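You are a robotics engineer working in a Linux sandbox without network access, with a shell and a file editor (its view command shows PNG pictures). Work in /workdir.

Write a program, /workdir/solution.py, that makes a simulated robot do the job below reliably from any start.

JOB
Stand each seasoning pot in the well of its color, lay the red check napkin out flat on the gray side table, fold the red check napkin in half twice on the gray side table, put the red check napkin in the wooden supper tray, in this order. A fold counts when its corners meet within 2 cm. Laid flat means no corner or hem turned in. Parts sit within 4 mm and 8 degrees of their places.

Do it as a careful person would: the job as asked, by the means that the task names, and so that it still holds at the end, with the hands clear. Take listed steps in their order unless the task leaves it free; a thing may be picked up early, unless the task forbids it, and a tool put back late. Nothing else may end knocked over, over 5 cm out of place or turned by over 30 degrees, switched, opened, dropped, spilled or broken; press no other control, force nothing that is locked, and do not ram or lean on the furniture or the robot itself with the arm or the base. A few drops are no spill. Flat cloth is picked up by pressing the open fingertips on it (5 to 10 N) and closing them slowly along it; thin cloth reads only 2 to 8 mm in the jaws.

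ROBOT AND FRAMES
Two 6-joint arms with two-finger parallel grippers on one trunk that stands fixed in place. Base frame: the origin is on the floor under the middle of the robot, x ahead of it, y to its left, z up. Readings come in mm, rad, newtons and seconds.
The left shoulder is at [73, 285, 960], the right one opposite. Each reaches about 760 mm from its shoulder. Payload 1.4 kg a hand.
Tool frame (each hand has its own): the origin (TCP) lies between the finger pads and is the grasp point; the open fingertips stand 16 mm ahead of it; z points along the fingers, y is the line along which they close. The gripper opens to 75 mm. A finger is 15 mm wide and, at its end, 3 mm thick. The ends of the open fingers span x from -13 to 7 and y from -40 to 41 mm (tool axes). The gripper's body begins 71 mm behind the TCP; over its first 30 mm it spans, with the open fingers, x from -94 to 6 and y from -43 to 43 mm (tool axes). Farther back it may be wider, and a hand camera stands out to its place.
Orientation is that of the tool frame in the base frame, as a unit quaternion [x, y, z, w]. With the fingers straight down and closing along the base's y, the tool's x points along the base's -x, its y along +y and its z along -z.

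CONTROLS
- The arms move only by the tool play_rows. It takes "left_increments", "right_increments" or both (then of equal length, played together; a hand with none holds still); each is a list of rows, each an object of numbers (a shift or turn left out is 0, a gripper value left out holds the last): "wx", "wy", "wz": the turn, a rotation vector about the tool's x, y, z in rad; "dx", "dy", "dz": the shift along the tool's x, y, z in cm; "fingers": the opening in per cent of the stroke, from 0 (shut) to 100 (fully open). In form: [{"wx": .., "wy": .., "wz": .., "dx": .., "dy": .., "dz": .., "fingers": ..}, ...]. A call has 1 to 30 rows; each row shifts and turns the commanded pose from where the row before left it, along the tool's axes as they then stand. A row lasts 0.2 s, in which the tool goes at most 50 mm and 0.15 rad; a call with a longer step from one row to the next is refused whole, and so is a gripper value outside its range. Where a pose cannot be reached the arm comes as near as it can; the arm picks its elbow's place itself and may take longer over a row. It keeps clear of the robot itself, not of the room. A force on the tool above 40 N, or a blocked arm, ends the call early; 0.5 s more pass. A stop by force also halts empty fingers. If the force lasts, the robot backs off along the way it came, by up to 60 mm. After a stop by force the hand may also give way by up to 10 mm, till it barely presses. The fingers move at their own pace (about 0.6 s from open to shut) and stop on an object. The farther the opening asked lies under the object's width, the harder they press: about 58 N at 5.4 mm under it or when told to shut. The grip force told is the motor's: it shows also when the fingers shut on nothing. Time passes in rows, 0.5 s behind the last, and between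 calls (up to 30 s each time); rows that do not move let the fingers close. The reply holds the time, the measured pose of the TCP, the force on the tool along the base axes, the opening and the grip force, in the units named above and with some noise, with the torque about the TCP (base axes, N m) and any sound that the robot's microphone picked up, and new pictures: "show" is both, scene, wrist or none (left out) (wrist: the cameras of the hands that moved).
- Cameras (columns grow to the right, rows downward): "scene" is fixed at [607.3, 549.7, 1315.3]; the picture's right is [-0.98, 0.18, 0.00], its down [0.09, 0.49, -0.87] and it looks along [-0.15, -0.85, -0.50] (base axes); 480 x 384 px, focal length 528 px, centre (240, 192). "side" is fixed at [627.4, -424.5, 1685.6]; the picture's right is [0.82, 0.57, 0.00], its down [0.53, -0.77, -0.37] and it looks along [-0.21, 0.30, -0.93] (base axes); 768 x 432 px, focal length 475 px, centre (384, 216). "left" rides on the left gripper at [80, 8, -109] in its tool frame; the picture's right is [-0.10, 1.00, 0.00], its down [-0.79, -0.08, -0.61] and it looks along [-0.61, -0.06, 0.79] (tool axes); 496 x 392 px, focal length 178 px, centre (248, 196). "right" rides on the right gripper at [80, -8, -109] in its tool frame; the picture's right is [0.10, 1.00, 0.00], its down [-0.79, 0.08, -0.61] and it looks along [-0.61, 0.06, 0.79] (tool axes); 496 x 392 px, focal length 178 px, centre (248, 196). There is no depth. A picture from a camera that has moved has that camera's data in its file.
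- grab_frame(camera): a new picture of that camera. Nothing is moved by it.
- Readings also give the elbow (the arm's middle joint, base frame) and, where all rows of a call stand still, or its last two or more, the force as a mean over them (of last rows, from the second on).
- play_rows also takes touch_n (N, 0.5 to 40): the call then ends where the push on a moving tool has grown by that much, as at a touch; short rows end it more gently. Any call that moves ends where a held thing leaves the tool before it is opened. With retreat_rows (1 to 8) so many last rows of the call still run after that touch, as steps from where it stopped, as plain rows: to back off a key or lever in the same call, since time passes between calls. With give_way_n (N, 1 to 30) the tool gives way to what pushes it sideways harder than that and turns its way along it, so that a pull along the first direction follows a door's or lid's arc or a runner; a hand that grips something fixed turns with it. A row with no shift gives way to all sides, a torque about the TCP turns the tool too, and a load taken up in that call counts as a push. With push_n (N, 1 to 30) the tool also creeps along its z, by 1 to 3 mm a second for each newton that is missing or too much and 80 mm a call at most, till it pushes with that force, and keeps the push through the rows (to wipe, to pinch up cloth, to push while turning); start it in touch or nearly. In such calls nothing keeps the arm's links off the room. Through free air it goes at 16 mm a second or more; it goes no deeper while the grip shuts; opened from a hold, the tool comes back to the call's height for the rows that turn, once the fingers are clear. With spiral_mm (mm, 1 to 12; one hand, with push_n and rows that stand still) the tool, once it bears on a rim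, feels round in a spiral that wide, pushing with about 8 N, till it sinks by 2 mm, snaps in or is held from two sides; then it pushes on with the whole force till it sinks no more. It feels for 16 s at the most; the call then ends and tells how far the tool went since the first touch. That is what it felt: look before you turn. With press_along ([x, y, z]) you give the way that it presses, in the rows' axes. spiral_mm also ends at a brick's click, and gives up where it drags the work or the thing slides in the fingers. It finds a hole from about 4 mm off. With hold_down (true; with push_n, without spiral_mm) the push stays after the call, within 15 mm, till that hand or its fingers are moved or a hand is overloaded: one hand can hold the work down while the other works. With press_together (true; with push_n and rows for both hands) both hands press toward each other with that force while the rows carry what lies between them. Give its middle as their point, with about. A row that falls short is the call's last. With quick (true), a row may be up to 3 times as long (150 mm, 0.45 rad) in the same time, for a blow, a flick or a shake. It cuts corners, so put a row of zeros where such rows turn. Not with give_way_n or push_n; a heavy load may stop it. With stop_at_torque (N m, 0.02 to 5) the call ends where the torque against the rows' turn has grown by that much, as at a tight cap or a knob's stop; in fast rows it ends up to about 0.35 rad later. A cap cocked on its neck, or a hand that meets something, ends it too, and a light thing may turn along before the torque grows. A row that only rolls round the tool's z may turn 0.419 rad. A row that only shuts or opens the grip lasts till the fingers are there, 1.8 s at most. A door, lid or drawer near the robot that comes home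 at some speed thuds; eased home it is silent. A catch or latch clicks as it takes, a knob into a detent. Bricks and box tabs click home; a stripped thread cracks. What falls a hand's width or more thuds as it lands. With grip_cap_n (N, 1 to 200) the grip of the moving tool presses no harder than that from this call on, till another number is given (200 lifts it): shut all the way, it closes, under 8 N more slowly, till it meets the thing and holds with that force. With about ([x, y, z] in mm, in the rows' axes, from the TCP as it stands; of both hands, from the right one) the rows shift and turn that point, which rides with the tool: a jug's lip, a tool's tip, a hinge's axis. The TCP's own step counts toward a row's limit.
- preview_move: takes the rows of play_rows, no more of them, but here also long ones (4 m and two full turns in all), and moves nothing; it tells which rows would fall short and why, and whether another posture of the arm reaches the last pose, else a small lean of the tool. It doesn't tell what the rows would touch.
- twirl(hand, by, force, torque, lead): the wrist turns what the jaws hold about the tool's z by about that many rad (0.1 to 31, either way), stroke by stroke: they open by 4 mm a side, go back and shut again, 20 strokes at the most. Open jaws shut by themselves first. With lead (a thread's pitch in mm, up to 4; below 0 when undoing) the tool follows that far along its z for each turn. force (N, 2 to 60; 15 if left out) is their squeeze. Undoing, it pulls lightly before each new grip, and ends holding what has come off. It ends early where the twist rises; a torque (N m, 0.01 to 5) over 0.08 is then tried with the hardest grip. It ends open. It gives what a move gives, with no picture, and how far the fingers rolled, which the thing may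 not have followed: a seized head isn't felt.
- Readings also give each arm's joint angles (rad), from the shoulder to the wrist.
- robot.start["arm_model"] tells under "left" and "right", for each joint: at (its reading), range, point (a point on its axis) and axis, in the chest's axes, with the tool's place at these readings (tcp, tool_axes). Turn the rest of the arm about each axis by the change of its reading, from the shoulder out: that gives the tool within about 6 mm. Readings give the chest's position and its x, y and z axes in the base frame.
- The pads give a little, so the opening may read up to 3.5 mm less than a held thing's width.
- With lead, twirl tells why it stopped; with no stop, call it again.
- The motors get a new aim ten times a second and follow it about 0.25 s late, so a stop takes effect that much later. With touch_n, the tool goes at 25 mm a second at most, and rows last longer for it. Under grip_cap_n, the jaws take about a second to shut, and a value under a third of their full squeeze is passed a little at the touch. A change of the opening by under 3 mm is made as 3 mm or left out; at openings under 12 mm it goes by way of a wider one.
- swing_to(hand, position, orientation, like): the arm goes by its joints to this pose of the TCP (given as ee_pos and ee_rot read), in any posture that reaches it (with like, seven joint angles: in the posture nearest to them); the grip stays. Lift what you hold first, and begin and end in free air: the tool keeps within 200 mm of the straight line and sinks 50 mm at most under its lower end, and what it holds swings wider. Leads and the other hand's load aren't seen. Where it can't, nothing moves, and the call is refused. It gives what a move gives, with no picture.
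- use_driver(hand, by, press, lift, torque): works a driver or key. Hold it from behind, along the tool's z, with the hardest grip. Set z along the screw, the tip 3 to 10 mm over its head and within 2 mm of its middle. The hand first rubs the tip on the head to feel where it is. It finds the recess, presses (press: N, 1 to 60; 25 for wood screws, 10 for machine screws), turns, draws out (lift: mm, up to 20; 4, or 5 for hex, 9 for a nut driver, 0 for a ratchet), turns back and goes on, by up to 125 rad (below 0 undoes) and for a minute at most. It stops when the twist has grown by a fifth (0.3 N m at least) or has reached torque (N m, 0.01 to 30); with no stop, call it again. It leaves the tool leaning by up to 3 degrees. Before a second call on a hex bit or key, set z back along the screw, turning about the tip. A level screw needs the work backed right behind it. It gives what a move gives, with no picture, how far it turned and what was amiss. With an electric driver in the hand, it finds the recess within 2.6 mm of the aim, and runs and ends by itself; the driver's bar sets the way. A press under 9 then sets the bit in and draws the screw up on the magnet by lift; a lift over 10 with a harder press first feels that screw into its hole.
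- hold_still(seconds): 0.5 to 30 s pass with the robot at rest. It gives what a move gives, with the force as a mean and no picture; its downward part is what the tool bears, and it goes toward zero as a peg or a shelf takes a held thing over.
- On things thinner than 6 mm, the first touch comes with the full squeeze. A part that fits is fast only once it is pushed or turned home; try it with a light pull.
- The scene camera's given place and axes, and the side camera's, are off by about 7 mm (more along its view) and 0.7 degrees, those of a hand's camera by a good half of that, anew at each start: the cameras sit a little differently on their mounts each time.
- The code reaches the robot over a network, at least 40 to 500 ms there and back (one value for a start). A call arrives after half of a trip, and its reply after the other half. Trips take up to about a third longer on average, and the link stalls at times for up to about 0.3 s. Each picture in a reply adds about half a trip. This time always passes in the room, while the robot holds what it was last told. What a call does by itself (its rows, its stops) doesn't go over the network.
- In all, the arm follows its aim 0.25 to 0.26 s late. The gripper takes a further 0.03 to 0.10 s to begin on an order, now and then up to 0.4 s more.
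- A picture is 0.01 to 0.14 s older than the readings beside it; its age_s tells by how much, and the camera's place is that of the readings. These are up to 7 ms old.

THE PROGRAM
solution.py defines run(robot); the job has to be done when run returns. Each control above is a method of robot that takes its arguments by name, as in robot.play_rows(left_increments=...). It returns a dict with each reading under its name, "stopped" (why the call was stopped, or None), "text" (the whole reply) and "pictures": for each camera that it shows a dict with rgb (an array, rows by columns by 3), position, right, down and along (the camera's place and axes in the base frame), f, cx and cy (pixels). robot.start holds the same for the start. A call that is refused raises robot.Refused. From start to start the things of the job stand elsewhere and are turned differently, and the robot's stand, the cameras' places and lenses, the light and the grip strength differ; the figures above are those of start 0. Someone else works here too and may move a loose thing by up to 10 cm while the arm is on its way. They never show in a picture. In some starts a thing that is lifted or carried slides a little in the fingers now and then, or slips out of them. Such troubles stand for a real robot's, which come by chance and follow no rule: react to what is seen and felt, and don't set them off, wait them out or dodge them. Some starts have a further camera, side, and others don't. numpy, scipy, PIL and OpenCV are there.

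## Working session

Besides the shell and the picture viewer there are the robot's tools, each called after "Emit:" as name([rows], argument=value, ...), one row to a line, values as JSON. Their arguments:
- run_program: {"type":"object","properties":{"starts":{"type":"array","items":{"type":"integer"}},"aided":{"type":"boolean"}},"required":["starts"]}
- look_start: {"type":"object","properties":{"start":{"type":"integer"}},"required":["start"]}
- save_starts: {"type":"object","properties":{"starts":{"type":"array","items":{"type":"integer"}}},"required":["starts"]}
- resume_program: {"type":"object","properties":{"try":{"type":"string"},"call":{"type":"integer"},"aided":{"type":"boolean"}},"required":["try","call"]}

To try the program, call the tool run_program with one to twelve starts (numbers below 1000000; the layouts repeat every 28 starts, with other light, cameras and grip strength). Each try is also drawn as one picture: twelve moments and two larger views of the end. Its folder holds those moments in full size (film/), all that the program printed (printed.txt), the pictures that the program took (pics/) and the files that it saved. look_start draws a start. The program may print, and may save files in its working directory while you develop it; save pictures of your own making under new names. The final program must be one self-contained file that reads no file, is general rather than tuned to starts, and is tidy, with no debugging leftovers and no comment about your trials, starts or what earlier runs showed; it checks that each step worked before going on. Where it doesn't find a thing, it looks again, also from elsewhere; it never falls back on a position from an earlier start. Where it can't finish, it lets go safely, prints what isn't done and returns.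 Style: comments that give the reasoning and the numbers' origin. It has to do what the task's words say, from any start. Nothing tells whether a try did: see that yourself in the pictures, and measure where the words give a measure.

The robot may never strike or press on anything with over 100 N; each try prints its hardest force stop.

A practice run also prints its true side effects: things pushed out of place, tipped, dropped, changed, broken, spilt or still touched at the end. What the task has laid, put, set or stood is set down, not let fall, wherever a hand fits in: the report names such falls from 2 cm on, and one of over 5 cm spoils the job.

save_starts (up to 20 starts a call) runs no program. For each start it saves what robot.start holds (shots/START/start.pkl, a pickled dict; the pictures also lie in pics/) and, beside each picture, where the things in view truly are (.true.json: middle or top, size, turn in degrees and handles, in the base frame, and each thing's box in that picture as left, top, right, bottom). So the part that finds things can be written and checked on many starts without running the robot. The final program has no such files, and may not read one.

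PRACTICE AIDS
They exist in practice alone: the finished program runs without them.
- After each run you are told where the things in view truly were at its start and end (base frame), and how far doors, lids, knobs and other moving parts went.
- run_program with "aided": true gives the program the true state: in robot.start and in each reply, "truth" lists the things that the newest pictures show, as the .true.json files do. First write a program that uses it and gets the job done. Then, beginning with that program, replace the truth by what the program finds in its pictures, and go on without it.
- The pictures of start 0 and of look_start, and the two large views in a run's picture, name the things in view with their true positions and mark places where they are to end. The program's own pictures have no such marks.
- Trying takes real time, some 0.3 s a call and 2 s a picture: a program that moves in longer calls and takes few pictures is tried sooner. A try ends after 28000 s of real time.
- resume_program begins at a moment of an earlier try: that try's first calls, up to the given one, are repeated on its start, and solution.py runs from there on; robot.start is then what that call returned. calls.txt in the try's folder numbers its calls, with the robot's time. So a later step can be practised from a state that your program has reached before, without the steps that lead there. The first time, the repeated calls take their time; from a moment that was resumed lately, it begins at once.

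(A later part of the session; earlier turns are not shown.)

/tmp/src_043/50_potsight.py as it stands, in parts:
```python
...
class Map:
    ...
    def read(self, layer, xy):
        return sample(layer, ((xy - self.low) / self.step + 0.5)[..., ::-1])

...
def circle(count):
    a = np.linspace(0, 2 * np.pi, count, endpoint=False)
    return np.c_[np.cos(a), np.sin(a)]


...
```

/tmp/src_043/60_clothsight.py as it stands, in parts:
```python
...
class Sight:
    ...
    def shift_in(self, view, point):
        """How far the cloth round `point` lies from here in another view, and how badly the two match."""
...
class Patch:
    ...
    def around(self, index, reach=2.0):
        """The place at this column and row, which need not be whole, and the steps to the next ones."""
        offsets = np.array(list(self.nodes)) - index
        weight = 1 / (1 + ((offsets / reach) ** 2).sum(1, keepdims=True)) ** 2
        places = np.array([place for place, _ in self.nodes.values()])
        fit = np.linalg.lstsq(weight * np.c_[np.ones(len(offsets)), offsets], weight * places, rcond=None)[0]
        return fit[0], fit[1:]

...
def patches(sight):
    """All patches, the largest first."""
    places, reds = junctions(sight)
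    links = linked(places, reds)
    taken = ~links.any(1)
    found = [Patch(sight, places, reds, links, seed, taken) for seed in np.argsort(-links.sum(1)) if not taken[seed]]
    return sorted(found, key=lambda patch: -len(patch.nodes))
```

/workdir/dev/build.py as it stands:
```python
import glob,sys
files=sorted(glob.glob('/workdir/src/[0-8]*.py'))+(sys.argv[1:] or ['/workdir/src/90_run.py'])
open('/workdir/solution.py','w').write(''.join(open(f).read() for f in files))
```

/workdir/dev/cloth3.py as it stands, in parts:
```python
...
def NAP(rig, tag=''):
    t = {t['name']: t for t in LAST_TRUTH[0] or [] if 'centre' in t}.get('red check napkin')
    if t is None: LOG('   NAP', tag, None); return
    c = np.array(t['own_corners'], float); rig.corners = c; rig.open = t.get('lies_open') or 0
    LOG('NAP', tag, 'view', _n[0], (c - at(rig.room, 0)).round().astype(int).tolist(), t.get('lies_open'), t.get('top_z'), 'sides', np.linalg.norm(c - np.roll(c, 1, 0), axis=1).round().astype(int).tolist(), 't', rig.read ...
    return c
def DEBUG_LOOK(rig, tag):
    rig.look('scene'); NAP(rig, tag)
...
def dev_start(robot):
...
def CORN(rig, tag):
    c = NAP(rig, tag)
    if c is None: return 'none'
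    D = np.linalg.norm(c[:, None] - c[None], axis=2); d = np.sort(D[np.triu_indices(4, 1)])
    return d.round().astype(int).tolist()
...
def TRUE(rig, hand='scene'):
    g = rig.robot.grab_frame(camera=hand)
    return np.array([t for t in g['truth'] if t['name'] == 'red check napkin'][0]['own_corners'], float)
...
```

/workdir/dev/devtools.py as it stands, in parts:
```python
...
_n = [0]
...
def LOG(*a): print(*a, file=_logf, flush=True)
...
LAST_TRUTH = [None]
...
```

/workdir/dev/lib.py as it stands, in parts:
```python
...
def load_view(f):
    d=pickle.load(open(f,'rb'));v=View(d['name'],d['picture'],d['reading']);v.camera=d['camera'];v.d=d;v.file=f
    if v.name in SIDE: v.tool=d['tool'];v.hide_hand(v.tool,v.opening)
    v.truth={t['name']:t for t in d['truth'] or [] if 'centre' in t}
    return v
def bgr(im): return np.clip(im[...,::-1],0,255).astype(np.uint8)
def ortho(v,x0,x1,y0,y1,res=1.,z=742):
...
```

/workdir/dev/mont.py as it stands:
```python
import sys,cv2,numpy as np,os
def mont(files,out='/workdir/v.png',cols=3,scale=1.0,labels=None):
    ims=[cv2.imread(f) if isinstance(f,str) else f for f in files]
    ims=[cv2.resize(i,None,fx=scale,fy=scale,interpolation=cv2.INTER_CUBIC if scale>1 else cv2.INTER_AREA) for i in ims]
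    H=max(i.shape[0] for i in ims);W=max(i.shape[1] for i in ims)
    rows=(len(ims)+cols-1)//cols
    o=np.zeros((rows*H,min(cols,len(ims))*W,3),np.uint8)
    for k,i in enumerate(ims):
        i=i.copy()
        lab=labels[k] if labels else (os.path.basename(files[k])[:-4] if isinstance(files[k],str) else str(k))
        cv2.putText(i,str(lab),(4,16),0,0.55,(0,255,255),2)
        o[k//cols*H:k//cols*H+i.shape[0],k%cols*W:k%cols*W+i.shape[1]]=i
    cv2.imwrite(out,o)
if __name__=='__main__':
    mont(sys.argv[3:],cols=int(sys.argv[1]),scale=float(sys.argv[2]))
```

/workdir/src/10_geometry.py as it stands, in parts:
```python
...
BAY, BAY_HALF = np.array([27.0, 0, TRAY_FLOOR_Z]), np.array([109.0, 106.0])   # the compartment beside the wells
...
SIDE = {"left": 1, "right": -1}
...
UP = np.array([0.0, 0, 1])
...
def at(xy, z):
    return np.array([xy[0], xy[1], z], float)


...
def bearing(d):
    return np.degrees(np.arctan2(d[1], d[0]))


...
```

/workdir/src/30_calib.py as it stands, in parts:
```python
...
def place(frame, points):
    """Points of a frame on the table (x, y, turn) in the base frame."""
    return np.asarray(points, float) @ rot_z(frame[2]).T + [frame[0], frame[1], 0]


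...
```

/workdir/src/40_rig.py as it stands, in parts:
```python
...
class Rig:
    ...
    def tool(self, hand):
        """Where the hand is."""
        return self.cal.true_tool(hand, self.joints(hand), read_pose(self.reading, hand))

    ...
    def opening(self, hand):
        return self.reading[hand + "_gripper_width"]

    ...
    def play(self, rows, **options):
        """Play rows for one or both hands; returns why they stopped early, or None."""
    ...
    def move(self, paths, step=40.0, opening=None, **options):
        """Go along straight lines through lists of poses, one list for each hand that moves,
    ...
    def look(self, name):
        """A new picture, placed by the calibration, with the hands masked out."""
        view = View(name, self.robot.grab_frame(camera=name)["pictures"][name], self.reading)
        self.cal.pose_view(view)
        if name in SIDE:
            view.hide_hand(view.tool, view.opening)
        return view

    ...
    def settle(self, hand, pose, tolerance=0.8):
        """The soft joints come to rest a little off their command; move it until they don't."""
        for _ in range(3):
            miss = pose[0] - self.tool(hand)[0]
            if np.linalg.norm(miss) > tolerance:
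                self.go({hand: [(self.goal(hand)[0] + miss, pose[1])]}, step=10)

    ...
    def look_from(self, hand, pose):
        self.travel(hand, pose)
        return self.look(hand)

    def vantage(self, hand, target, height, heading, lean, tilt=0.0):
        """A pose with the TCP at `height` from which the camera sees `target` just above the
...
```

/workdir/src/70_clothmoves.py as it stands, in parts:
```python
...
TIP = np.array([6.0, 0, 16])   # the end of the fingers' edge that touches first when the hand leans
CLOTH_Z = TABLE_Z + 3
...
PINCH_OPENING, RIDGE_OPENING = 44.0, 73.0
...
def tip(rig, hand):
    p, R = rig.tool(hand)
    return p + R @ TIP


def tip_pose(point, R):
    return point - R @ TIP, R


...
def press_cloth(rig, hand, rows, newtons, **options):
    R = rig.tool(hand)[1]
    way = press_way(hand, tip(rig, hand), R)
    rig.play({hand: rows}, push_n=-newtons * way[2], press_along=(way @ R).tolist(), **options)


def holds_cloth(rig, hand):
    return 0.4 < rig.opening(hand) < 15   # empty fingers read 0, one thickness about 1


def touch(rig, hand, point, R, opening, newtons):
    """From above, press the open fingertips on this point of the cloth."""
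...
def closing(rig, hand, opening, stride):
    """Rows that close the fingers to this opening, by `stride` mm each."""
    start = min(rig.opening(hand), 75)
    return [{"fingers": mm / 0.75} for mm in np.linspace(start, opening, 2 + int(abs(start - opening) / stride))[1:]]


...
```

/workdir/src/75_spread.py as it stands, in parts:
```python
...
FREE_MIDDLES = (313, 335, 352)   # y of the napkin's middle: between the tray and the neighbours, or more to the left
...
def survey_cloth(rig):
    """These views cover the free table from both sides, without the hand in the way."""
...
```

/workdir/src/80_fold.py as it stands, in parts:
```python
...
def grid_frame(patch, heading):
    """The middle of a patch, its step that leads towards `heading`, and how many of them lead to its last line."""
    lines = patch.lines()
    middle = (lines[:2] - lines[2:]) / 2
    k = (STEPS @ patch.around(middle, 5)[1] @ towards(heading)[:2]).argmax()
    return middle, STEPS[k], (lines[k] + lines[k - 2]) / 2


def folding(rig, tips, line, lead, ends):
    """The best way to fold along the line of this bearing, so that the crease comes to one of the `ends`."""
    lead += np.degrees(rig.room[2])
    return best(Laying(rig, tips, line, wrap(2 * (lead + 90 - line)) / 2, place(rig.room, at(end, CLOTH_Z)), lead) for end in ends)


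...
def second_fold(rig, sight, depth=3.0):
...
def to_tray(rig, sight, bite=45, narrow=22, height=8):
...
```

```bash
cd /workdir; cut -c1-220 runs/065_start25/log.txt; for r in 044 045 049; do echo $r; grep -E "pressed|pinched|close|NAP|FOLD" runs/${r}_start*/log.txt | cut -c1-220 | head -12; done
```

```text
CLOTH
NAP flat view 4 [[-218, 459, 741], [-228, 169, 741], [63, 162, 741], [77, 442, 744]] 0.97 751.0 sides [296, 290, 291, 280] t 323.2 real 14 call 0
FOLD1 [11 16  7  2] [array([-69.5, 412.7]), array([-79.3, 209. ])]
   costs [32, 37]
   lay 32 turn 3 lead 180 [-205.  313.]
   close right [-0.5 -5. ] 0.04
   close left [ 1.3 -2.3] 0.04
   pressed left [-68.1 410.3] (-78, 38) [-2.2 -4.3 -5.8] tilts [-0.] [-0.04, -0.06, 0.03]
   crest [ -1.1 -10.9   6.3] w 1.2 t 351.9
   pressed right [-79.8 204. ] (87, 12) [ 0.2 -0.3 -2.8] tilts [0.1] [-0.04, -0.4, 0.01]
   crest [ 5.1 -1.5 10.4] w 1.6 t 375.2
NAP hang view 7 [[-7, 472, 782], [-9, 192, 774], [-3, 171, 779], [5, 449, 748]] 0.1 913.0 sides [43, 280, 22, 280] t 380.1 real 87 call 0
   end [39, -39]
NAP fold1 view 11 [[-91, 475, 742], [-87, 190, 744], [-86, 165, 741], [-46, 449, 741]] 0.52 756.0 sides [52, 285, 25, 287] t 415.1 real 119 call 0
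FOLD2 [12  8  6  1] [-120.5  317.5]
   costs [1]
   lay 1 turn 9 lead -90 [-120.5  225. ]
   close right [-0.5 -1.5] 0.02
   pressed right [-121.  316.] (-9, 12) [-0.1  1.5 -2.5] tilts [ 0.7  0.3  0.3 -0.3] [0.35, -0.01, 0.05]
   crest [ 6.1  5.9 11.4] w 2.1 t 443.5
NAP hang view 13 [[-82, 459, 742], [-46, 239, 741], [-53, 417, 779], [-119, 465, 778]] 0.21 918.0 sides [52, 223, 182, 82] t 448.5 real 169 call 0
   end [39]
NAP fold2 view 17 [[-104, 450, 743], [-63, 218, 741], [-59, 346, 743], [-99, 355, 760]] 0.28 779.0 sides [97, 236, 128, 44] t 474.8 real 195 call 0
TRAY [2 4 2 2] [-181.5  289.9]
   costs [13]
   lay 13 turn 43 lead -90 [ 27. -60.]
   close right [  6. -13.] 0.24
   pressed right [-170.2  301.9] (-43, 12) [ 0.4 -0.  -3.5] tilts [-0.] [0.16, -0.17, 0.01]
   crest [6.4 5.7 4.4] w 3.7 t 502.0
NAP hang view 19 [[-21, 136, 750], [118, 72, 811], [88, 150, 828], [50, 149, 865]] 0.14 966.0 sides [136, 165, 85, 53] t 510.1 real 254 call 0
   end [-1]
NAP tray view 20 [[-77, 96, 752], [115, -52, 747], [84, 18, 747], [50, 28, 756]] 0.25 811.0 sides [144, 242, 77, 37] t 523.4 real 277 call 0
044
NAP flat view 4 [[-218, 459, 741], [-228, 169, 741], [63, 162, 741], [77, 442, 744]] 0.97 751.0 sides [296, 290, 291, 280] t 322.3 real 322 call 0
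FOLD1 [11 16  7  2] [array([-68.4, 427.9]), array([-79.6, 194.7])]
   close right [-1.  -4.5] 0.04
   close left [ 0.7 -3.3] 0.02
   pressed left [-67.8 424.6] (-77, 28) [-0.5 -1.5 -4.9]
   pinched [-0.5 -2.5 -4.4] w 1.8 t 347.0
   pressed right [-80.6 190.2] (88, 12) [ 0.4 -0.3 -2.9]
   pinched [ 1.6 -0.7  0.5] w 1.8 t 364.5
NAP hang view 7 [[7, 502, 792], [5, 217, 773], [10, 197, 773], [16, 482, 776]] 0.13 917.0 sides [27, 286, 21, 285] t 368.7 real 377 call 0
NAP fold1 view 11 [[-123, 509, 743], [-88, 220, 742], [-75, 199, 741], [-79, 487, 745]] 0.51 773.0 sides [49, 291, 25, 288] t 396.8 real 404 call 0
FOLD2 [13  1  5  7] [-145.1  346.4]
   close right [-0.5 -0.5] 0.03
045
NAP flat view 4 [[-234, 177, 741], [48, 201, 741], [61, 465, 747], [-229, 468, 744]] 0.97 760.0 sides [291, 283, 264, 290] t 330.4 real 288 call 0
FOLD1 [10 11  8  7] [array([-85.2, 439.4]), array([-84. , 207.3])]
   close right [-1.7 -2.7] 0.03
   close left [-3.3 -0.7] 0.03
   pressed left [-88.5 438.7] (-90, 12) [-0.9 -0.5 -4.7]
   pinched [-0.3 -0.9 -2.4] w 1.8 t 354.3
   pressed right [-85.6 204.6] (90, 12) [ 0.  0. -4.]
   pinched [ 0.9 -0.   0.9] w 1.8 t 367.5
NAP hang view 7 [[-10, 176, 769], [-7, 189, 780], [26, 446, 774], [10, 438, 775]] 0.1 923.0 sides [263, 17, 259, 18] t 372.0 real 334 call 0
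NAP fold1 view 11 [[-75, 168, 741], [-80, 176, 742], [-70, 456, 744], [-79, 460, 741]] 0.49 754.0 sides [292, 9, 280, 10] t 402.5 real 366 call 0
FOLD2 [ 4  1 14  7] [-142.  314.]
   close right [-2.  -1.5] 0.01
049
NAP flat view 4 [[-234, 177, 741], [48, 201, 741], [61, 465, 747], [-229, 468, 744]] 0.97 760.0 sides [291, 283, 264, 290] t 331.5 real 14 call 0
FOLD1 [10 17  8  1] [array([-85.3, 439.4]), array([-83.9, 207.1])]
   close right [-0.5 -2. ] 0.02
   close left [-3.5 -1. ] 0.03
   pressed left [-88.8 438.4] (-90, 12) [-0.4 -0.8 -4.9] tilts [0.1] [0.0, -0.01, -0.01]
   pinched [-0.6 -0.5 -1.8] w 2.1 t 359.1
   pressed right [-84.4 205.1] (-90, 12) [ 0.5 -0.2 -3.4] tilts [-0.1] [0.0, -0.11, 0.0]
   pinched [ 0.9  0.1 -0.1] w 1.8 t 372.0
NAP hang view 7 [[125, 363, 774], [114, 371, 783], [-115, 515, 779], [-120, 497, 782]] 0.11 928.0 sides [279, 16, 271, 19] t 380.3 real 75 call 0
NAP low view 8 [[96, 319, 741], [73, 317, 742], [-162, 435, 744], [-167, 421, 741]] 0.47 771.0 sides [282, 23, 263, 15] t 385.5 real 85 call 0
NAP fold1 view 12 [[96, 318, 741], [73, 317, 742], [-161, 435, 743], [-167, 421, 741]] 0.49 762.0 sides [282, 23, 262, 15] t 413.1 real 106 call 0
FOLD2 [ 1 17  7  1] [array([-80.8, 259.5]), array([-34.8, 364.7])]
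```

```bash
cd /workdir; cat src/30_calib.py; cat dev/lib.py; cat dev/cu.py dev/seq.py
```

```text
# ---------------------------------------------------------- self-calibration
def place(frame, points):
    """Points of a frame on the table (x, y, turn) in the base frame."""
    return np.asarray(points, float) @ rot_z(frame[2]).T + [frame[0], frame[1], 0]


def within(frame, points):
    return (np.asarray(points, float) - [frame[0], frame[1], 0]) @ rot_z(frame[2])


def gravity_moments(hand, q):
    """Rough moments (N m) of the arm's weight on shoulder, elbow and wrist, less their mid values."""
    p, R, joints = forward(hand, q)
    out = unit(np.r_[joints[0, :2] - arm_base(hand)[:2], 0])
    weights = np.array([joints[:2].mean(0), joints[1:3].mean(0), joints[2], p + R @ [-40, 0, -130]]) @ out
    newtons = np.array([12.0, 10, 4, 11])
    return np.array([newtons[k:] @ (weights[k:] - joints[j] @ out) for j, k in ((0, 0), (1, 1), (2, 3))]) / 1e3 - [9, 5, 0]


def tray_outline(eye):
    """Edges between wood and anything else as seen from `eye`, all in the tray's frame:
    points, tangents, and the direction away from the wood. The four rings come first."""
    a = np.linspace(0, 2 * np.pi, 28, endpoint=False)
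    out = np.c_[np.cos(a), np.sin(a), 0 * a]
    parts = [(well + RING_RADIUS * out, np.cross(UP, out), -out) for well in WELLS]
    for axis in (0, 1):
        for sign in (-1, 1):
            n, t = sign * np.eye(3)[axis], np.eye(3)[1 - axis]
            # A wall that faces the camera shows its foot against the table, any other its rim.
            z = TABLE_Z if eye @ n > TRAY_HALF[axis] else TRAY_RIM_Z
            s = np.linspace(-1, 1, 24)[:, None] * (TRAY_HALF[1 - axis] - 4)
            parts.append((n * TRAY_HALF[axis] + s * t + z * UP, np.tile(t, (24, 1)), np.tile(n, (24, 1))))
    return [np.vstack(x) for x in zip(*parts)]


def tray_template(step):
    """Grid points in the tray's frame, weighted +1 where wood should be and less than 0 around."""
    grid = np.mgrid[-176:177:step, -144:145:step].reshape(2, -1).T.astype(float)
    in_ring = np.linalg.norm(grid[:, None] - WELLS[:, :2], axis=2).min(1) < RING_RADIUS
    weight = np.where((abs(grid) < TRAY_HALF).all(1), np.where(in_ring, -0.3, 1), -1)
    return np.c_[grid, np.full(len(grid), 757.0)], weight


class Calibration:
    """An iterated Kalman filter for what the readings do not tell.

    The wrists are off by degrees, through fixed offsets of the joints and through sag, so the
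    hands stray from their readings the more they leave their home posture. Every picture of
    the tray, whose shape is known, refines those errors, the cameras' mounts and the tray's
    place together. Pictures of the fingertips tie each camera to its hand.
    """

    # Spreads before any picture. An arm has 6 joint offsets (rad), 3 sags (rad per N m), its
    # camera's turn (rad) and shift (mm) on the mount, and shifts of its base and tool (mm).
    ARM = ([0.008] * 3 + [0.05, 0.04, 0.05] + [0.001, 0.002, 0.005]
           + [0.007] * 3 + [4] * 3 + [3] * 3 + [2, 1, 3])
    FIXED = [0.012] * 3 + [8] * 3
    TRAY = [25, 25, 0.05]
    PLAY = np.radians([0.15, 0.15, 0.15, 0.25, 0.25, 0.25])   # of the joints, anew in each picture

    def __init__(self, tray, cameras):
        self.slots, spread = {}, list(self.TRAY)
        for name in cameras:
            part = self.ARM if name in SIDE else self.FIXED
            self.slots[name] = np.arange(len(spread), len(spread) + len(part))
            spread += part
        self.spread = np.array(spread)
        self.state = np.r_[tray, np.zeros(len(spread) - 3)]
        self.cov = np.eye(len(spread))   # in units of self.spread

    @property
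    def tray(self):
        return self.state[:3]

    def joint_error(self, hand, q, state=None):
        x = (self.state if state is None else state)[self.slots[hand]]
        return x[:6] + np.r_[0, x[6:9] * gravity_moments(hand, q), 0, 0]

    def shift(self, hand, R, state=None):
        """What is left of the TCP's error after the joints' share, which counts from home."""
        x = (self.state if state is None else state)[self.slots[hand]]
        strayed = forward(hand, HOME_JOINTS + x[:6])[0] - forward(hand, HOME_JOINTS)[0]
        return x[15:18] + R @ x[18:21] - strayed

    def true_tool(self, hand, q, read, state=None, play=0.0):
        p0, R0, _ = forward(hand, q)
        p1, R1, _ = forward(hand, q + self.joint_error(hand, q, state) + play)
        return read[0] + p1 - p0 + self.shift(hand, R1, state), R1 @ R0.T @ read[1]

    def read_joints(self, hand, pose):
        """The joint readings at which the hand truly has this pose, or all but, or None."""
        for short in range(0, 41, 4):
            q = inverse(hand, pose[0] - self.shift(hand, pose[1]) - short * outward(hand, pose[0]), pose[1])
            if q is not None:
                return q - self.joint_error(hand, q)
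        return None

    def pose_view(self, view, state=None, play=0.0):
        state = self.state if state is None else state
        x = state[self.slots[view.name]]
        p, R, f, centre = view.told
        if view.name in SIDE:
            view.tool = tp, tR = self.true_tool(view.name, view.joints, view.read, state, play)
            rp, rR = view.read
            view.camera = (tp + tR @ (rR.T @ (p - rp) + x[12:15]), tR @ rot(x[9:12]) @ rR.T @ R, f, centre)
        else:
            view.camera = (p + x[3:], rot(x[:3]) @ R, f, centre)

    def _solve(self, name, residual, noise, guess, robust=np.inf):
        """Gauss-Newton steps on state and joint play (both in units of their spreads, counted
        from the present state). Returns them, their covariance and the last residuals."""
        n = len(self.state)
        prior = np.eye(n + 6)
        prior[:n, :n] = np.linalg.inv(self.cov)
        active = np.r_[0:3, self.slots[name], n:n + 6 * (name in SIDE)]

        def evaluate(y):
            return residual(self.state + y[:n] * self.spread, y[n:] * self.PLAY)

        y = guess.copy()
        for _ in range(2):
            r = evaluate(y)
            J = np.zeros((len(r), n + 6))
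            for i in active:
                J[:, i] = (evaluate(y + 1e-3 * np.eye(n + 6)[i]) - r) * 1e3
            w = 1 / (1 + (r / robust) ** 2) / noise ** 2
            info = J.T @ (J * w[:, None]) + prior
            y -= np.linalg.solve(info, J.T @ (w * r) + prior @ y)
        return y, np.linalg.inv(info)[:n, :n], evaluate(y)

    def _accept(self, y, cov):
        self.state = self.state + y[:len(self.state)] * self.spread
        self.cov = cov

    def observe(self, name, residual, noise):
        """Take in a direct measurement; `residual` is a function of state and joint play."""
        self._accept(*self._solve(name, residual, noise, np.zeros(len(self.state) + 6))[:2])

    def loosen_tray(self, mm):
        """Allow for the tray having slid by about this much."""
        self.cov[:3, :3] += np.diag((np.array([mm, mm, mm / 300]) / self.spread[:3]) ** 2)

    def see_fingertips(self, views):
        """The fingers stay put in a hand's pictures while the background changes, so the brightest
        of several pictures shows their dark tips crisply."""
        view = views[-1]
        bright = np.max([v.image.mean(2) for v in views], axis=0)
        tips = np.array([[5.8, y, 15.5] for y in (-39.0, 39.0)])
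        found = []
        for u, v in project(view.told, view.read[0] + tips @ view.read[1].T).astype(int):
            patch = cv2.resize(bright[v - 16:v + 24, u - 20:u + 20], None, fx=4, fy=4)
            dark = patch < (np.percentile(patch[-30:], 15) + np.median(patch[:30])) / 2
            _, labels, stats, _ = cv2.connectedComponentsWithStats(dark.astype(np.uint8))
            rows, cols = np.nonzero(labels == 1 + stats[1:, 4].argmax())
            found.append([u - 20 + (cols[rows < rows.min() + 6].mean() + 0.5) / 4, v - 16 + rows.min() / 4])

        def residual(state, play):
            self.pose_view(view, state)
            return (view.project(view.tool[0] + tips @ view.tool[1].T) - found).ravel()

        if abs(residual(self.state, 0)).max() < 15:
            self.observe(view.name, residual, 0.5)

    def _coarse_turn(self, view):
        """The turn of the camera that lays the tray's shape best on the wood in the picture."""
        points, weight = tray_template(8)
        points = place(self.tray, points)
        wood = cv2.GaussianBlur(view.wood, (0, 0), 1.5) * view.free
        p, R, f, centre = view.camera
        turns = np.radians(np.mgrid[-9:9.1:1.5, -9:9.1:1.5, -6:6.1:3].reshape(3, -1).T)
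        score = [sample(wood, project((p, R @ rot(t), f, centre), points)) @ weight - 1500 * t @ t for t in turns]
        return R @ rot(turns[np.argmax(score)])

    def see_tray(self, view, rough=False):
        """Fit the tray's outline and rings. On success the filter and view.camera are refined."""
        n = len(self.state)
        y, tray = np.zeros(n + 6), self.tray
        self.pose_view(view)
        if rough:
            view.camera = (view.camera[0], self._coarse_turn(view)) + view.camera[2:]
        for reach in (10, 6, 3, 2) if rough else (5, 3, 2):
            eye = rot_z(-tray[2]) @ (view.camera[0] - at(tray, 0))
            points, tangents, outward = tray_outline(eye)
            turn = rot_z(tray[2]).T
            uv, normal = view.normals(place(tray, points), tangents @ turn, outward @ turn)
            edge, found = view.edges(view.wood, uv, normal, reach)
            # A search that is wider than a ring would catch the wrong side of it.
            ring_size = np.ptp(uv[:112].reshape(4, 28, 2), axis=1).min(1).repeat(28)
            found[:112] &= ring_size > 4 * reach
            # Wood is grainy and shaded towards its edges, which makes it look a little smaller.
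            edge += np.repeat([0.15, 0.55, 0.45], [84, 28, 96])[:, None] * normal
            if found.sum() < 30:
                self.pose_view(view)
                return False

            def residual(state, play):
                self.pose_view(view, state, play)
                return ((view.project(place(state, points[found])) - edge[found]) * normal[found]).sum(1)

            # Errors of neighbouring edge points go together, so each counts for little.
            y, cov, r = self._solve(view.name, residual, 0.75 * reach, y, 0.3 * reach if reach < 10 else 30)
            tray = self.tray + y[:3] * self.spread[:3]
        visible = sample(view.free, uv) > 0.99
        visible[:112] &= ring_size > 4 * reach
        surprise = y[:n] @ np.linalg.solve(self.cov, y[:n]) + y[n:] @ y[n:]
        view.stats = (int(found.sum()), int(visible.sum()), int((abs(r) < 1).sum()), round(float(np.median(abs(r))), 2), round(surprise))
        if (abs(r) < 1).sum() < 0.55 * visible.sum() or surprise > 60:
            self.pose_view(view)
            return False
        self._accept(y, cov)
        return True


def find_tray(views):
    """The tray's rough place (x, y, turn), from the wood that all pictures show on the table's level."""
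    step = 8
    grid = np.stack(np.mgrid[0:1000:step, -1000:1000:step], -1)
    points = np.concatenate([grid, np.full(grid.shape[:2] + (1,), 757)], -1)
    # The fixed cameras know their places better than the hands do.
    wood = sum(sample(v.wood, v.project(points)) * (0.3 if v.name in SIDE else 1) for v in views)
    weight = tray_template(step)[1].reshape(45, 37).astype(np.float32)
    best = (0, None)
    for turn in range(-20, 21, 4):
        kernel = cv2.warpAffine(np.pad(weight, 8), cv2.getRotationMatrix2D((26, 30), turn, 1), (53, 61))
        score = cv2.filter2D(wood.astype(np.float32), -1, kernel, borderType=cv2.BORDER_CONSTANT)
        i = np.unravel_index(score.argmax(), score.shape)
        if score[i] > best[0]:
            best = (score[i], np.r_[grid[i], np.radians(turn)])
    # A third of the tray's 1000 grid points must have shown wood.
    return best[1] if best[0] > 300 else None
import glob,pickle,sys,json
sys.path.insert(0,'/workdir/dev')
for _f in sorted(glob.glob('/workdir/src/[0-8]*.py')): exec(compile(open(_f).read(),_f,'exec'))
np.set_printoptions(precision=2,suppress=True,linewidth=170)
from mont import mont
def truth_of(i):
    th={}
    for f in glob.glob(f'/workdir/shots/{i}/pics/*.true.json'):
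        for t in json.load(open(f))['things']: th[t['name']+('_top' if 'top' in t else '')]=t
    return th
def load_view(f):
    d=pickle.load(open(f,'rb'));v=View(d['name'],d['picture'],d['reading']);v.camera=d['camera'];v.d=d;v.file=f
    if v.name in SIDE: v.tool=d['tool'];v.hide_hand(v.tool,v.opening)
    v.truth={t['name']:t for t in d['truth'] or [] if 'centre' in t}
    return v
def bgr(im): return np.clip(im[...,::-1],0,255).astype(np.uint8)
def ortho(v,x0,x1,y0,y1,res=1.,z=742):
    X,Y=np.meshgrid(np.arange(x1,x0,-res),np.arange(y1,y0,-res),indexing='ij')
    im=bgr(sample(v.image,v.project(np.stack([X,Y,0*X+z],-1)))*1.3).copy()
    for x in range(int(x0)//50*50+50,int(x1),50):
        for y in range(int(y0)//50*50+50,int(y1),50): cv2.circle(im,(int((y1-y)/res),int((x1-x)/res)),1,(255,255,0),-1)
        cv2.putText(im,str(x),(0,int((x1-x)/res)),0,.35,(255,255,0))
    for y in range(int(y0)//50*50+50,int(y1),50): cv2.putText(im,str(y),(int((y1-y)/res)-10,im.shape[0]-3),0,.35,(255,255,0))
    n=v.truth.get('red check napkin')
    if n:
        for i,c in enumerate(n['own_corners']):
            c=v.on_plane(v.project(np.array(c,float)),z);cv2.putText(im,str(i),(int((y1-c[1])/res)+3,int((x1-c[0])/res)),0,.4,(0,255,0));cv2.circle(im,(int((y1-c[1])/res),int((x1-c[0])/res)),2,(0,255,0),-1)
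    return im
class FakeRobot:
    def __init__(s, fixed):
        s.start={'pictures':{n:None for n in fixed},'t':1}
        for h in SIDE:
            p,R=np.array([215.,320*SIDE[h],1000]),aim(0,5)
            s.start.update({h+'_ee_pos':p,h+'_ee_rot':Rotation.from_matrix(R).as_quat(),h+'_joint angles':np.insert(inverse(h,p,R),2,0),h+'_gripper_width':75.})
def fake_rig(start,tray=None):
    state,cov,fixed=pickle.load(open(f'/workdir/cache/{start}.pkl','rb'))
    rig=Rig(FakeRobot(fixed));rig.cal.state,rig.cal.cov=state,cov
    if tray is not None: rig.cal.state[:3]=tray
    rig.room=rig.cal.tray.copy();rig.pots={c:well_top(rig,c) for c in COLOURS};return rig
def LOG(*a): pass
class KinRobot(FakeRobot):
    """kinematic stand-in, to catch slips of the pen; pictures: a flat image warped from a Sight"""
    Refused=RuntimeError
    def __init__(s,fixed,S=None):
        super().__init__(fixed);s.r=dict(s.start,stopped=None,text='',t=0);s.S=S;s.n=0
        for h in SIDE: s.r[h+'_ft_force']=[0,0,0]
    def play_rows(s,**k):
        s.r=dict(s.r);s.n+=1
        for h in SIDE:
            rows=k.get(h+'_increments')
            if not rows: continue
            assert 1<=len(rows)<=30
            p,R=read_pose(s.r,h)
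            for row in rows:
                d=np.array([10*row.get(a,0) for a in ('dx','dy','dz')]);w=[row.get(a,0) for a in ('wx','wy','wz')]
                assert np.linalg.norm(d)<=50 and np.linalg.norm(w)<=.15,row
                json.dumps(row)
                p=p+R@d;R=R@rot(w)
                if 'fingers' in row: assert 0<=row['fingers']<=100;s.r[h+'_gripper_width']=max(row['fingers']*.75,1.5)
            q=inverse(h,p,R)
            s.r.update({h+'_ee_pos':p,h+'_ee_rot':Rotation.from_matrix(R).as_quat()})
            if q is not None: s.r[h+'_joint angles']=np.insert(q,2,0)
        return s.r
    def preview_move(s,**k):
        assert all(len(r)<=30 for r in k.values());json.dumps(k);return {'text':'every row is in reach'}
    def grab_frame(s,camera):
        p,R=read_pose(s.r,camera if camera in SIDE else 'right');g=-SIDE.get(camera,-1)
        A=R@np.array([[.1*g,1,0],[-.79,.08*g,-.61],[-.61,.06*g,.79]]).T
        pic=dict(rgb=np.full((392,496,3),120,np.uint8),position=p+R@[80,-8*g,-109],right=A[:,0],down=A[:,1],along=A[:,2],f=178,cx=248,cy=196)
        if s.S is not None and camera in SIDE:
            v=View(camera,pic,s.r);s.rig.cal.pose_view(v)
            im=s.S.read(s.S.rgb,v.on_plane(np.stack(np.meshgrid(np.arange(496)+.5,np.arange(392)+.5),-1),742));pic['rgb']=np.where(im>0,im,120).clip(0,255).astype(np.uint8)
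        return {'pictures':{camera:pic}}
def kin_rig(start,S=None):
    rig=fake_rig(start,None if S is None else S.tray);rig.robot=KinRobot(rig.fixed,S);rig.robot.rig=rig;return rig
def ANGLES(R):
    d = R @ [0, 1, 0]; return int(round(np.degrees(np.arctan2(-d[0], d[1])))), int(round(np.degrees(np.arccos(-R[2, 2])))), int(round(np.degrees(np.arcsin(R[2,1]))))
def DEBUG_LOOK(*a): pass
def DEBUG_HOVER(*a): pass
# cu.py RUNS : all views, hand views cropped round the fingers
from lib import *
ims=[];labels=[];cols=0
for r in sys.argv[1].split(','):
  for d in sorted(glob.glob(f'/workdir/runs/{r}*')):
    fs=sorted(glob.glob(d+'/views/*.pkl'))
    if len(sys.argv)>2: fs=[f for f in fs if re.search(sys.argv[2],f.split('/')[-1])]
    cols=max(cols,len(fs))
    for f in fs:
        v=load_view(f);im=bgr(v.image*1.25)
        if v.name in SIDE:
            c=v.project(v.tool[0]+v.tool[1]@TIP).astype(int);im=np.pad(im,((100,100),(100,100),(0,0)))[c[1]+30:c[1]+170,c[0]+30:c[0]+170]
        else:
            c=v.project(np.array(v.truth['red check napkin']['centre'],float)).astype(int).clip(0,[im.shape[1]-1,im.shape[0]-1]);im=np.pad(im,((100,100),(100,100),(0,0)))[c[1]+30:c[1]+170,c[0]+30:c[0]+170]
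        ims.append(cv2.resize(im,(205,205),interpolation=cv2.INTER_CUBIC));labels.append(f.split('/')[-1][:3])
mont(ims,cols=min(cols,9),labels=labels)
# seq.py rundir ... : one picture for each NAP line
from lib import *
import re
rows=[]
pat=sys.argv[2] if len(sys.argv)>2 else '.'
for r in sys.argv[1].split(','):
  for d in sorted(glob.glob(f'/workdir/runs/{r}*')):
    row=[]
    for l in open(d+'/log.txt'):
        m=re.match(r'NAP (\S+) view (\d+)',l)
        if not m or not re.search(pat,m.group(1)): continue
        n=int(m.group(2));f=glob.glob(f'{d}/views/{n:03d}_*.pkl')[0];v=load_view(f);N=v.truth['red check napkin'];c=np.array(N['centre'],float)
        if 'scene' in f: im=bgr(v.image*1.2);c=v.project(c).astype(int).clip(0,[479,383]);im=np.pad(im,((100,100),(100,100),(0,0)))[c[1]+10:c[1]+170,c[0]+20:c[0]+180];im=cv2.resize(im,(250,250))
        else:
            vs=[v]+[load_view(g) for k in (1,2) for g in glob.glob(f'{d}/views/{n-k:03d}_right.pkl') if 'tray' not in m.group(1)]
            v=max(vs,key=lambda v:sample(v.free,v.project(c+np.mgrid[-100:101:25,-100:101:25,0:1].reshape(3,-1).T)).mean()*3+steepness(v,c))
            h=125 if N['lies_open']<.36 else 185
            im=cv2.resize(ortho(v,c[0]-h,c[0]+h,c[1]-h,c[1]+h,h/125),(250,250))
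        row.append((im,(d.split('start')[1]+' ' if not row else '')+m.group(1)))
    rows.append(row)
cols=min(max(map(len,rows)),7)
flat=[x for r in rows for x in r+[(np.zeros((250,250,3),np.uint8),'')]*(-len(r)%cols if cols>3 else 0)]
mont([x[0] for x in flat],cols=cols if cols>3 else 6,labels=[x[1] for x in flat])
```

```bash
cd /workdir; cat > dev/e30.py <<'E'
CAL_RUN = '042'
def spy_crest(sight, rig, hand, point, R, opening=RIDGE_OPENING, narrow=25, height=13):
    c0 = TRUE(rig)
    def rec(tag):
        v = rig.look(hand); c1 = np.array([t for t in LAST_TRUTH[0] if t['name'] == 'red check napkin'][0]['own_corners'], float)
        s, m = sight.shift_in(v, point)
        LOG('  ', tag, _n[0], 'w', rig.opening(hand), 'dx', (c1 - c0)[:, 0], 'tip', tip(rig, hand) - point, 'shift', s[:2], round(m, 2), rig.reading[hand + '_ft_force'], rig.reading[hand + '_moment'])
    touch(rig, hand, point, R, opening, 8); rec('down')
    press_cloth(rig, hand, closing(rig, hand, 50, 12), 8); rec('50')
    press_cloth(rig, hand, closing(rig, hand, narrow, 12), 8); rec('25')
    crest = tip_pose(tip(rig, hand) + height * UP, R)
    rig.move({hand: [crest]}, step=10)
    rig.settle(hand, crest, 1); rec('up')
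    rig.play({hand: closing(rig, hand, 0, 4)}); rec('shut')
    return holds_cloth(rig, hand)
def run(robot):
    rig = dev_start(robot)
    sight = survey_cloth(rig); NAP(rig, 'flat')
    patch = sight.patches[0]
    middle, left, _ = grid_frame(patch, 90)
    tips = {hand: at(patch.around(middle + SIDE[hand] * 7 * left)[0], CLOTH_Z) for hand in SIDE}
    laying = folding(rig, tips, bearing(tips["left"] - tips["right"]), 180, [(x, FREE_MIDDLES[0]) for x in (-205, -175)])
    laying.run(sight, partial(spy_crest, sight)); DEBUG_LOOK(rig, 'laid'); print(CORN(rig, 'fold1'))
E
python3 dev/build.py dev/devtools.py dev/cloth3.py dev/e30.py
```

```text
(no output)
```

Emit:
resume_program(try="042_start25", call=217, aided=true)

```text
start 25: the program ran to its end; ended at 392 s after 64 calls; force stops 0; side effects: none; picture: runs/066_start25/film.png
truly, at the start (base frame, mm): white seasoning pot middle [426.0, -249.0, 768.0], turned 69.0 degrees; black seasoning pot middle [496.0, -282.0, 768.0], turned 70.0 degrees; red seasoning pot middle [380.0, -528.0, 768.0], turned 55.0 degrees; green seasoning pot middle [381.0, -435.0, 768.0], turned 83.0 degrees; red check napkin middle [549.0, -175.0, 759.0], its own corners [[499.0, -199.0, 746.0], [566.0, -252.0, 741.0], [621.0, -195.0, 741.0], [548.0, -50.0, 741.0]], 23% lying open; gray side table top [535.0, -35.0, 740.0], turned -90.0 degrees; wooden supper tray top [607.0, -480.0, 745.0], turned -90.0 degrees; piston ring middle [470.0, 70.0, 744.0], turned -90.0 degrees; hand wheel middle [397.0, 185.0, 747.0], turned -90.0 degrees; piston middle [475.0, 155.0, 757.0], turned -90.0 degrees; roll of ground lamb middle [560.0, 67.0, 777.0], turned -90.0 degrees; small ceramic coaster middle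 [560.0, 67.0, 743.0], turned 0.0 degrees; stuffer barrel middle [560.0, 149.0, 782.0], turned -90.0 degrees; stuffing nozzle middle [400.0, 282.0, 750.0], turned 0.0 degrees; wooden supper tray middle [580.0, -480.0, 752.0], turned -90.0 degrees; stuffer base middle [523.0, 285.0, 820.0], turned -90.0 degrees
truly, at the end (base frame, mm): white seasoning pot middle [470.0, -398.0, 774.0], turned 114.0 degrees; black seasoning pot middle [470.0, -452.0, 774.0], turned 115.0 degrees; red seasoning pot middle [469.0, -508.0, 774.0], turned 55.0 degrees; green seasoning pot middle [470.0, -560.0, 774.0], turned 97.0 degrees; red check napkin middle [440.0, -162.0, 742.0], its own corners [[490.0, -6.0, 743.0], [497.0, -294.0, 742.0], [503.0, -318.0, 742.0], [539.0, -31.0, 741.0]], 54% lying open; gray side table top [535.0, -35.0, 740.0], turned -90.0 degrees; wooden supper tray top [607.0, -480.0, 745.0], turned -90.0 degrees; piston ring middle [470.0, 70.0, 744.0], turned -90.0 degrees; roll of ground lamb middle [560.0, 67.0, 777.0], turned -90.0 degrees; small ceramic coaster middle [560.0, 67.0, 743.0], turned 0.0 degrees; piston middle [475.0, 155.0, 757.0], turned -90.0 degrees; hand wheel middle [397.0, 185.0, 747.0], turned -90.0 degrees; wooden supper tray middle [580.0, -480.0, 752.0], turned -90.0 degrees; stuffer barrel middle [560.0, 149.0, 782.0], turned -90.0 degrees; stuffing nozzle middle [400.0, 282.0, 750.0], turned 0.0 degrees; stuffer base middle [523.0, 285.0, 820.0], turned -90.0 degrees
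[25, 55, 266, 288, 289, 312]
```

```bash
cd /workdir; cut -c1-220 runs/066_start25/log.txt; cd dev; python3 - <<'E'
from lib import *
fs=sorted(glob.glob('/workdir/runs/066_start25/views/*.pkl'))
ims=[];lab=[]
for f in fs[5:11]:
    v=load_view(f);ims.append(bgr(v.image*1.25));lab.append(f.split('/')[-1])
mont(ims,cols=3,labels=lab)
E
```

```text
CLOTH
NAP flat view 4 [[-218, 459, 741], [-228, 169, 741], [63, 162, 741], [77, 442, 744]] 0.97 751.0 sides [296, 290, 291, 280] t 323.3 real 13 call 0
   costs [32, 37]
   lay 32 turn 3 lead 180 [-205.  313.]
   close right [-0.7 -4.7] 0.04
   close left [ 1.5 -2.5] 0.04
   pressed left [-68.1 409.5] (-78, 37) [-2.1 -3.8 -5.4] tilts [0.1] [0.04, 0.11, -0.01]
   down 7 w 71.8 dx [ 3.  0.  0. -2.] tip [-2.1 -3.8 -5.4] shift [-3.  6.] 0.29 [2.0, -0.7, 5.1] [0.04, 0.11, -0.01]
   50 8 w 49.0 dx [ 19.   0.   0. -14.] tip [-1.6 -6.9 -6.5] shift [-12.9  -4.6] 0.49 [1.1, 0.7, 8.8] [-0.02, 0.26, -0.04]
   25 9 w 23.5 dx [ 34.   1.   1. -30.] tip [-0.8 -8.1 -6.9] shift [ 2.6 -7.4] 0.56 [0.6, 0.0, 8.8] [0.04, 0.13, -0.03]
   up 10 w 23.2 dx [ 29.   2.   0. -22.] tip [ 0.4 -9.7  8.4] shift [-9.4 -1.5] 0.57 [5.9, -4.0, -1.6] [0.06, 0.03, 0.02]
   shut 11 w 1.6 dx [ 32.   2.   0. -22.] tip [-0.3 -9.9  7.2] shift [-7.5  9.3] 0.7 [0.1, 0.9, -0.3] [0.01, -0.02, 0.0]
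   pressed right [-80.1 203.8] (88, 12) [ 0.3 -0.2 -2.9] tilts [0.2] [0.01, -0.35, 0.03]
   down 12 w 74.8 dx [0. 0. 0. 0.] tip [ 0.3 -0.2 -2.9] shift [0.2 1. ] 0.18 [-4.2, 0.3, 9.8] [0.01, -0.35, 0.03]
   50 13 w 49.9 dx [ 0.  8. -9.  2.] tip [ 2.6 -0.7 -3.6] shift [-9.1  0.4] 0.51 [1.8, -0.4, 11.7] [-0.05, 0.09, 0.01]
   25 14 w 24.4 dx [ -3.  22. -24.   7.] tip [ 3.3 -0.6 -3.6] shift [-0.2  0.8] 0.38 [1.3, 0.5, 10.8] [-0.02, 0.01, 0.0]
   up 15 w 24.6 dx [ -3.  22. -24.   7.] tip [ 2.5 -0.2  9.7] shift [0.4 2.9] 0.43 [-3.6, 0.8, 0.2] [-0.02, -0.05, -0.02]
   shut 16 w 1.8 dx [ -4.  27. -24.   7.] tip [ 2.7  0.  10. ] shift [2.  3.5] 0.32 [-0.4, 0.2, 0.1] [-0.03, -0.01, 0.03]
NAP hang view 17 [[-8, 468, 778], [3, 190, 777], [-1, 167, 779], [5, 447, 747]] 0.1 922.0 sides [40, 278, 23, 282] t 382.3 real 108 call 0
   end [39, -39]
NAP laid view 18 [[-94, 476, 743], [-87, 188, 742], [-81, 164, 742], [-45, 451, 741]] 0.54 756.0 sides [55, 288, 25, 289] t 391.6 real 128 call 0
NAP fold1 view 18 [[-94, 476, 743], [-87, 188, 742], [-81, 164, 742], [-45, 451, 741]] 0.54 756.0 sides [55, 288, 25, 289] t 391.6 real 128 call 0
```

View /workdir/v.png

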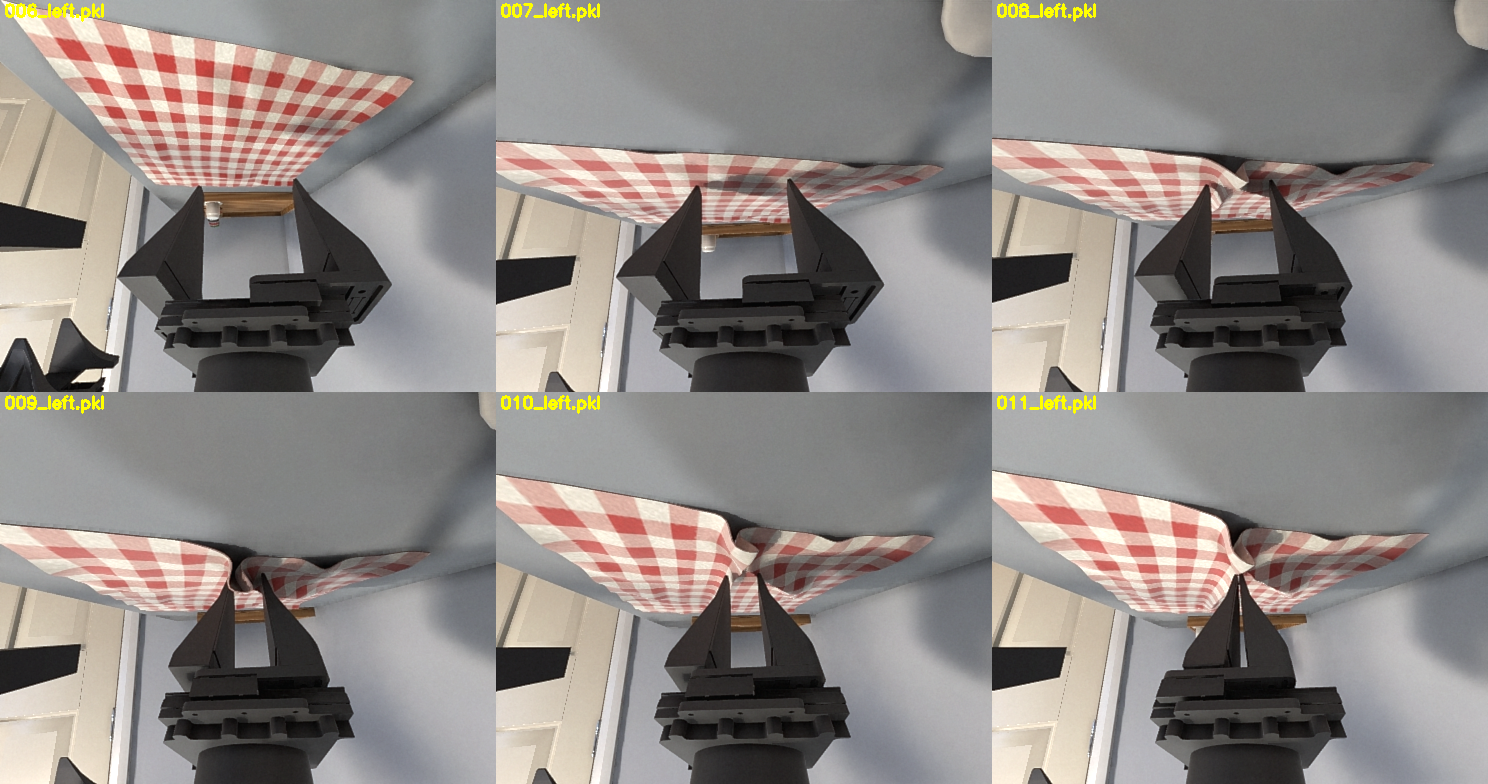

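```bash
cd /workdir/dev; python3 - <<'E'
from lib import *
fs=sorted(glob.glob('/workdir/runs/066_start25/views/*.pkl'))
ims=[];lab=[]
for f in [fs[2],fs[5],fs[6]]:
    v=load_view(f);im=ortho(v,330,680,-150,20,.7)
    t=load_view(fs[6]);
    for s in (-1,1):
        c=t.tool[0]+t.tool[1]@(TIP+[0,s*37.5,0]);cv2.circle(im,(int((20-c[1])/.7),int((680-c[0])/.7)),3,(255,0,0),-1)
    ims.append(im);lab.append(f.split('/')[-1])
A=np.hstack(ims)
B=[]
for f in fs[6:11]:
    v=load_view(f);B.append(cv2.resize(bgr(v.image*1.25)[120:220,170:350],None,fx=2.5,fy=2.5,interpolation=cv2.INTER_CUBIC))
B=np.hstack([np.vstack(B[:2]),np.vstack(B[2:4])])
cv2.imwrite('../v.png',np.hstack([A,B[:A.shape[0]]]) if A.shape[0]<=B.shape[0] else A)
E
```

```text
(no output)
```

View /workdir/v.png

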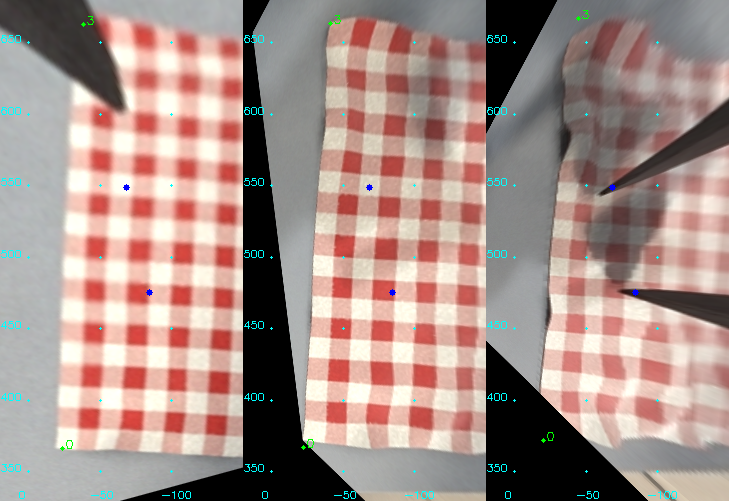

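```bash
cd /workdir; python3 - <<'E'
s=open('src/70_clothmoves.py').read()
s=s.replace("""    crest = tip_pose(tip(rig, hand) + height * UP, R)
""","""    crest = tip_pose(point + (height - 3) * UP, R)
""")
open('src/70_clothmoves.py','w').write(s)
E
cat > dev/e31.py <<'E'
CAL_RUN = '042'
def run(robot):
    rig = dev_start(robot)
    sight = survey_cloth(rig); print(CORN(rig, 'fold1'))
    print('f2', second_fold(rig, sight)); sight = survey_cloth(rig); print(CORN(rig, 'fold2'))
    print('tray', to_tray(rig, sight))
    rig.look_from('right', rig.vantage('right', place(rig.room, BAY), 930, 0, 0)); print(CORN(rig, 'tray'))
E
python3 dev/build.py dev/devtools.py dev/cloth3.py dev/e31.py
```

```text
(no output)
```

Emit:
resume_program(try="045_start14", call=251, aided=true)

```text
start 14: the program ran to its end; ended at 519 s after 72 calls; force stops 0; side effects: none; picture: runs/067_start14/film.png
truly, at the start (base frame, mm): white seasoning pot middle [334.0, -475.0, 768.0], turned -69.0 degrees; black seasoning pot middle [338.0, -347.0, 768.0], turned -173.0 degrees; red seasoning pot middle [334.0, -549.0, 768.0], turned 158.0 degrees; green seasoning pot middle [379.0, -143.0, 768.0], turned 14.0 degrees; red check napkin middle [581.0, -80.0, 759.0], its own corners [[501.0, -68.0, 741.0], [528.0, -169.0, 741.0], [662.0, -115.0, 741.0], [571.0, 34.0, 765.0]], 28% lying open; gray side table top [485.0, 15.0, 740.0], turned -90.0 degrees; wooden supper tray top [557.0, -430.0, 745.0], turned -90.0 degrees; piston ring middle [420.0, 120.0, 744.0], turned -90.0 degrees; roll of ground lamb middle [510.0, 117.0, 777.0], turned -90.0 degrees; hand wheel middle [347.0, 235.0, 747.0], turned -90.0 degrees; piston middle [425.0, 205.0, 757.0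], turned -90.0 degrees; wooden supper tray middle [530.0, -430.0, 752.0], turned -90.0 degrees; small ceramic coaster middle [510.0, 117.0, 743.0], turned 0.0 degrees; stuffer barrel middle [510.0, 199.0, 782.0], turned -90.0 degrees; stuffing nozzle middle [350.0, 332.0, 750.0], turned 0.0 degrees; stuffer base middle [473.0, 335.0, 820.0], turned -90.0 degrees
truly, at the end (base frame, mm): white seasoning pot middle [419.0, -350.0, 774.0], turned -9.0 degrees; black seasoning pot middle [420.0, -403.0, 774.0], turned -173.0 degrees; red seasoning pot middle [418.0, -458.0, 774.0], turned -127.0 degrees; green seasoning pot middle [420.0, -511.0, 774.0], turned 14.0 degrees; red check napkin middle [556.0, -439.0, 751.0], its own corners [[634.0, -371.0, 747.0], [624.0, -379.0, 747.0], [642.0, -403.0, 750.0], [616.0, -363.0, 747.0]], 27% lying open; gray side table top [485.0, 15.0, 740.0], turned -90.0 degrees; wooden supper tray top [557.0, -430.0, 745.0], turned -90.0 degrees; wooden supper tray middle [530.0, -430.0, 752.0], turned -90.0 degrees; stuffing nozzle middle [350.0, 332.0, 750.0], turned 0.0 degrees; spindle middle [355.0, 440.0, 784.0], turned 0.0 degrees; hand wheel middle [347.0, 235.0, 747.0], turned -90.0 degrees; spindle holder middle [355.0, 440.0, 755.0], turned -90.0 degrees; piston middle [425.0, 205.0, 757.0], turned -90.0 degrees; stuffer base middle [473.0, 335.0, 820.0], turned -90.0 degrees; piston ring middle [420.0, 120.0, 744.0], turned -90.0 degrees; stuffer barrel middle [510.0, 199.0, 782.0], turned -90.0 degrees
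[9, 10, 280, 284, 288, 292]
f2 True
[16, 16, 23, 37, 47, 51]
tray True
[13, 18, 20, 30, 33, 48]
```

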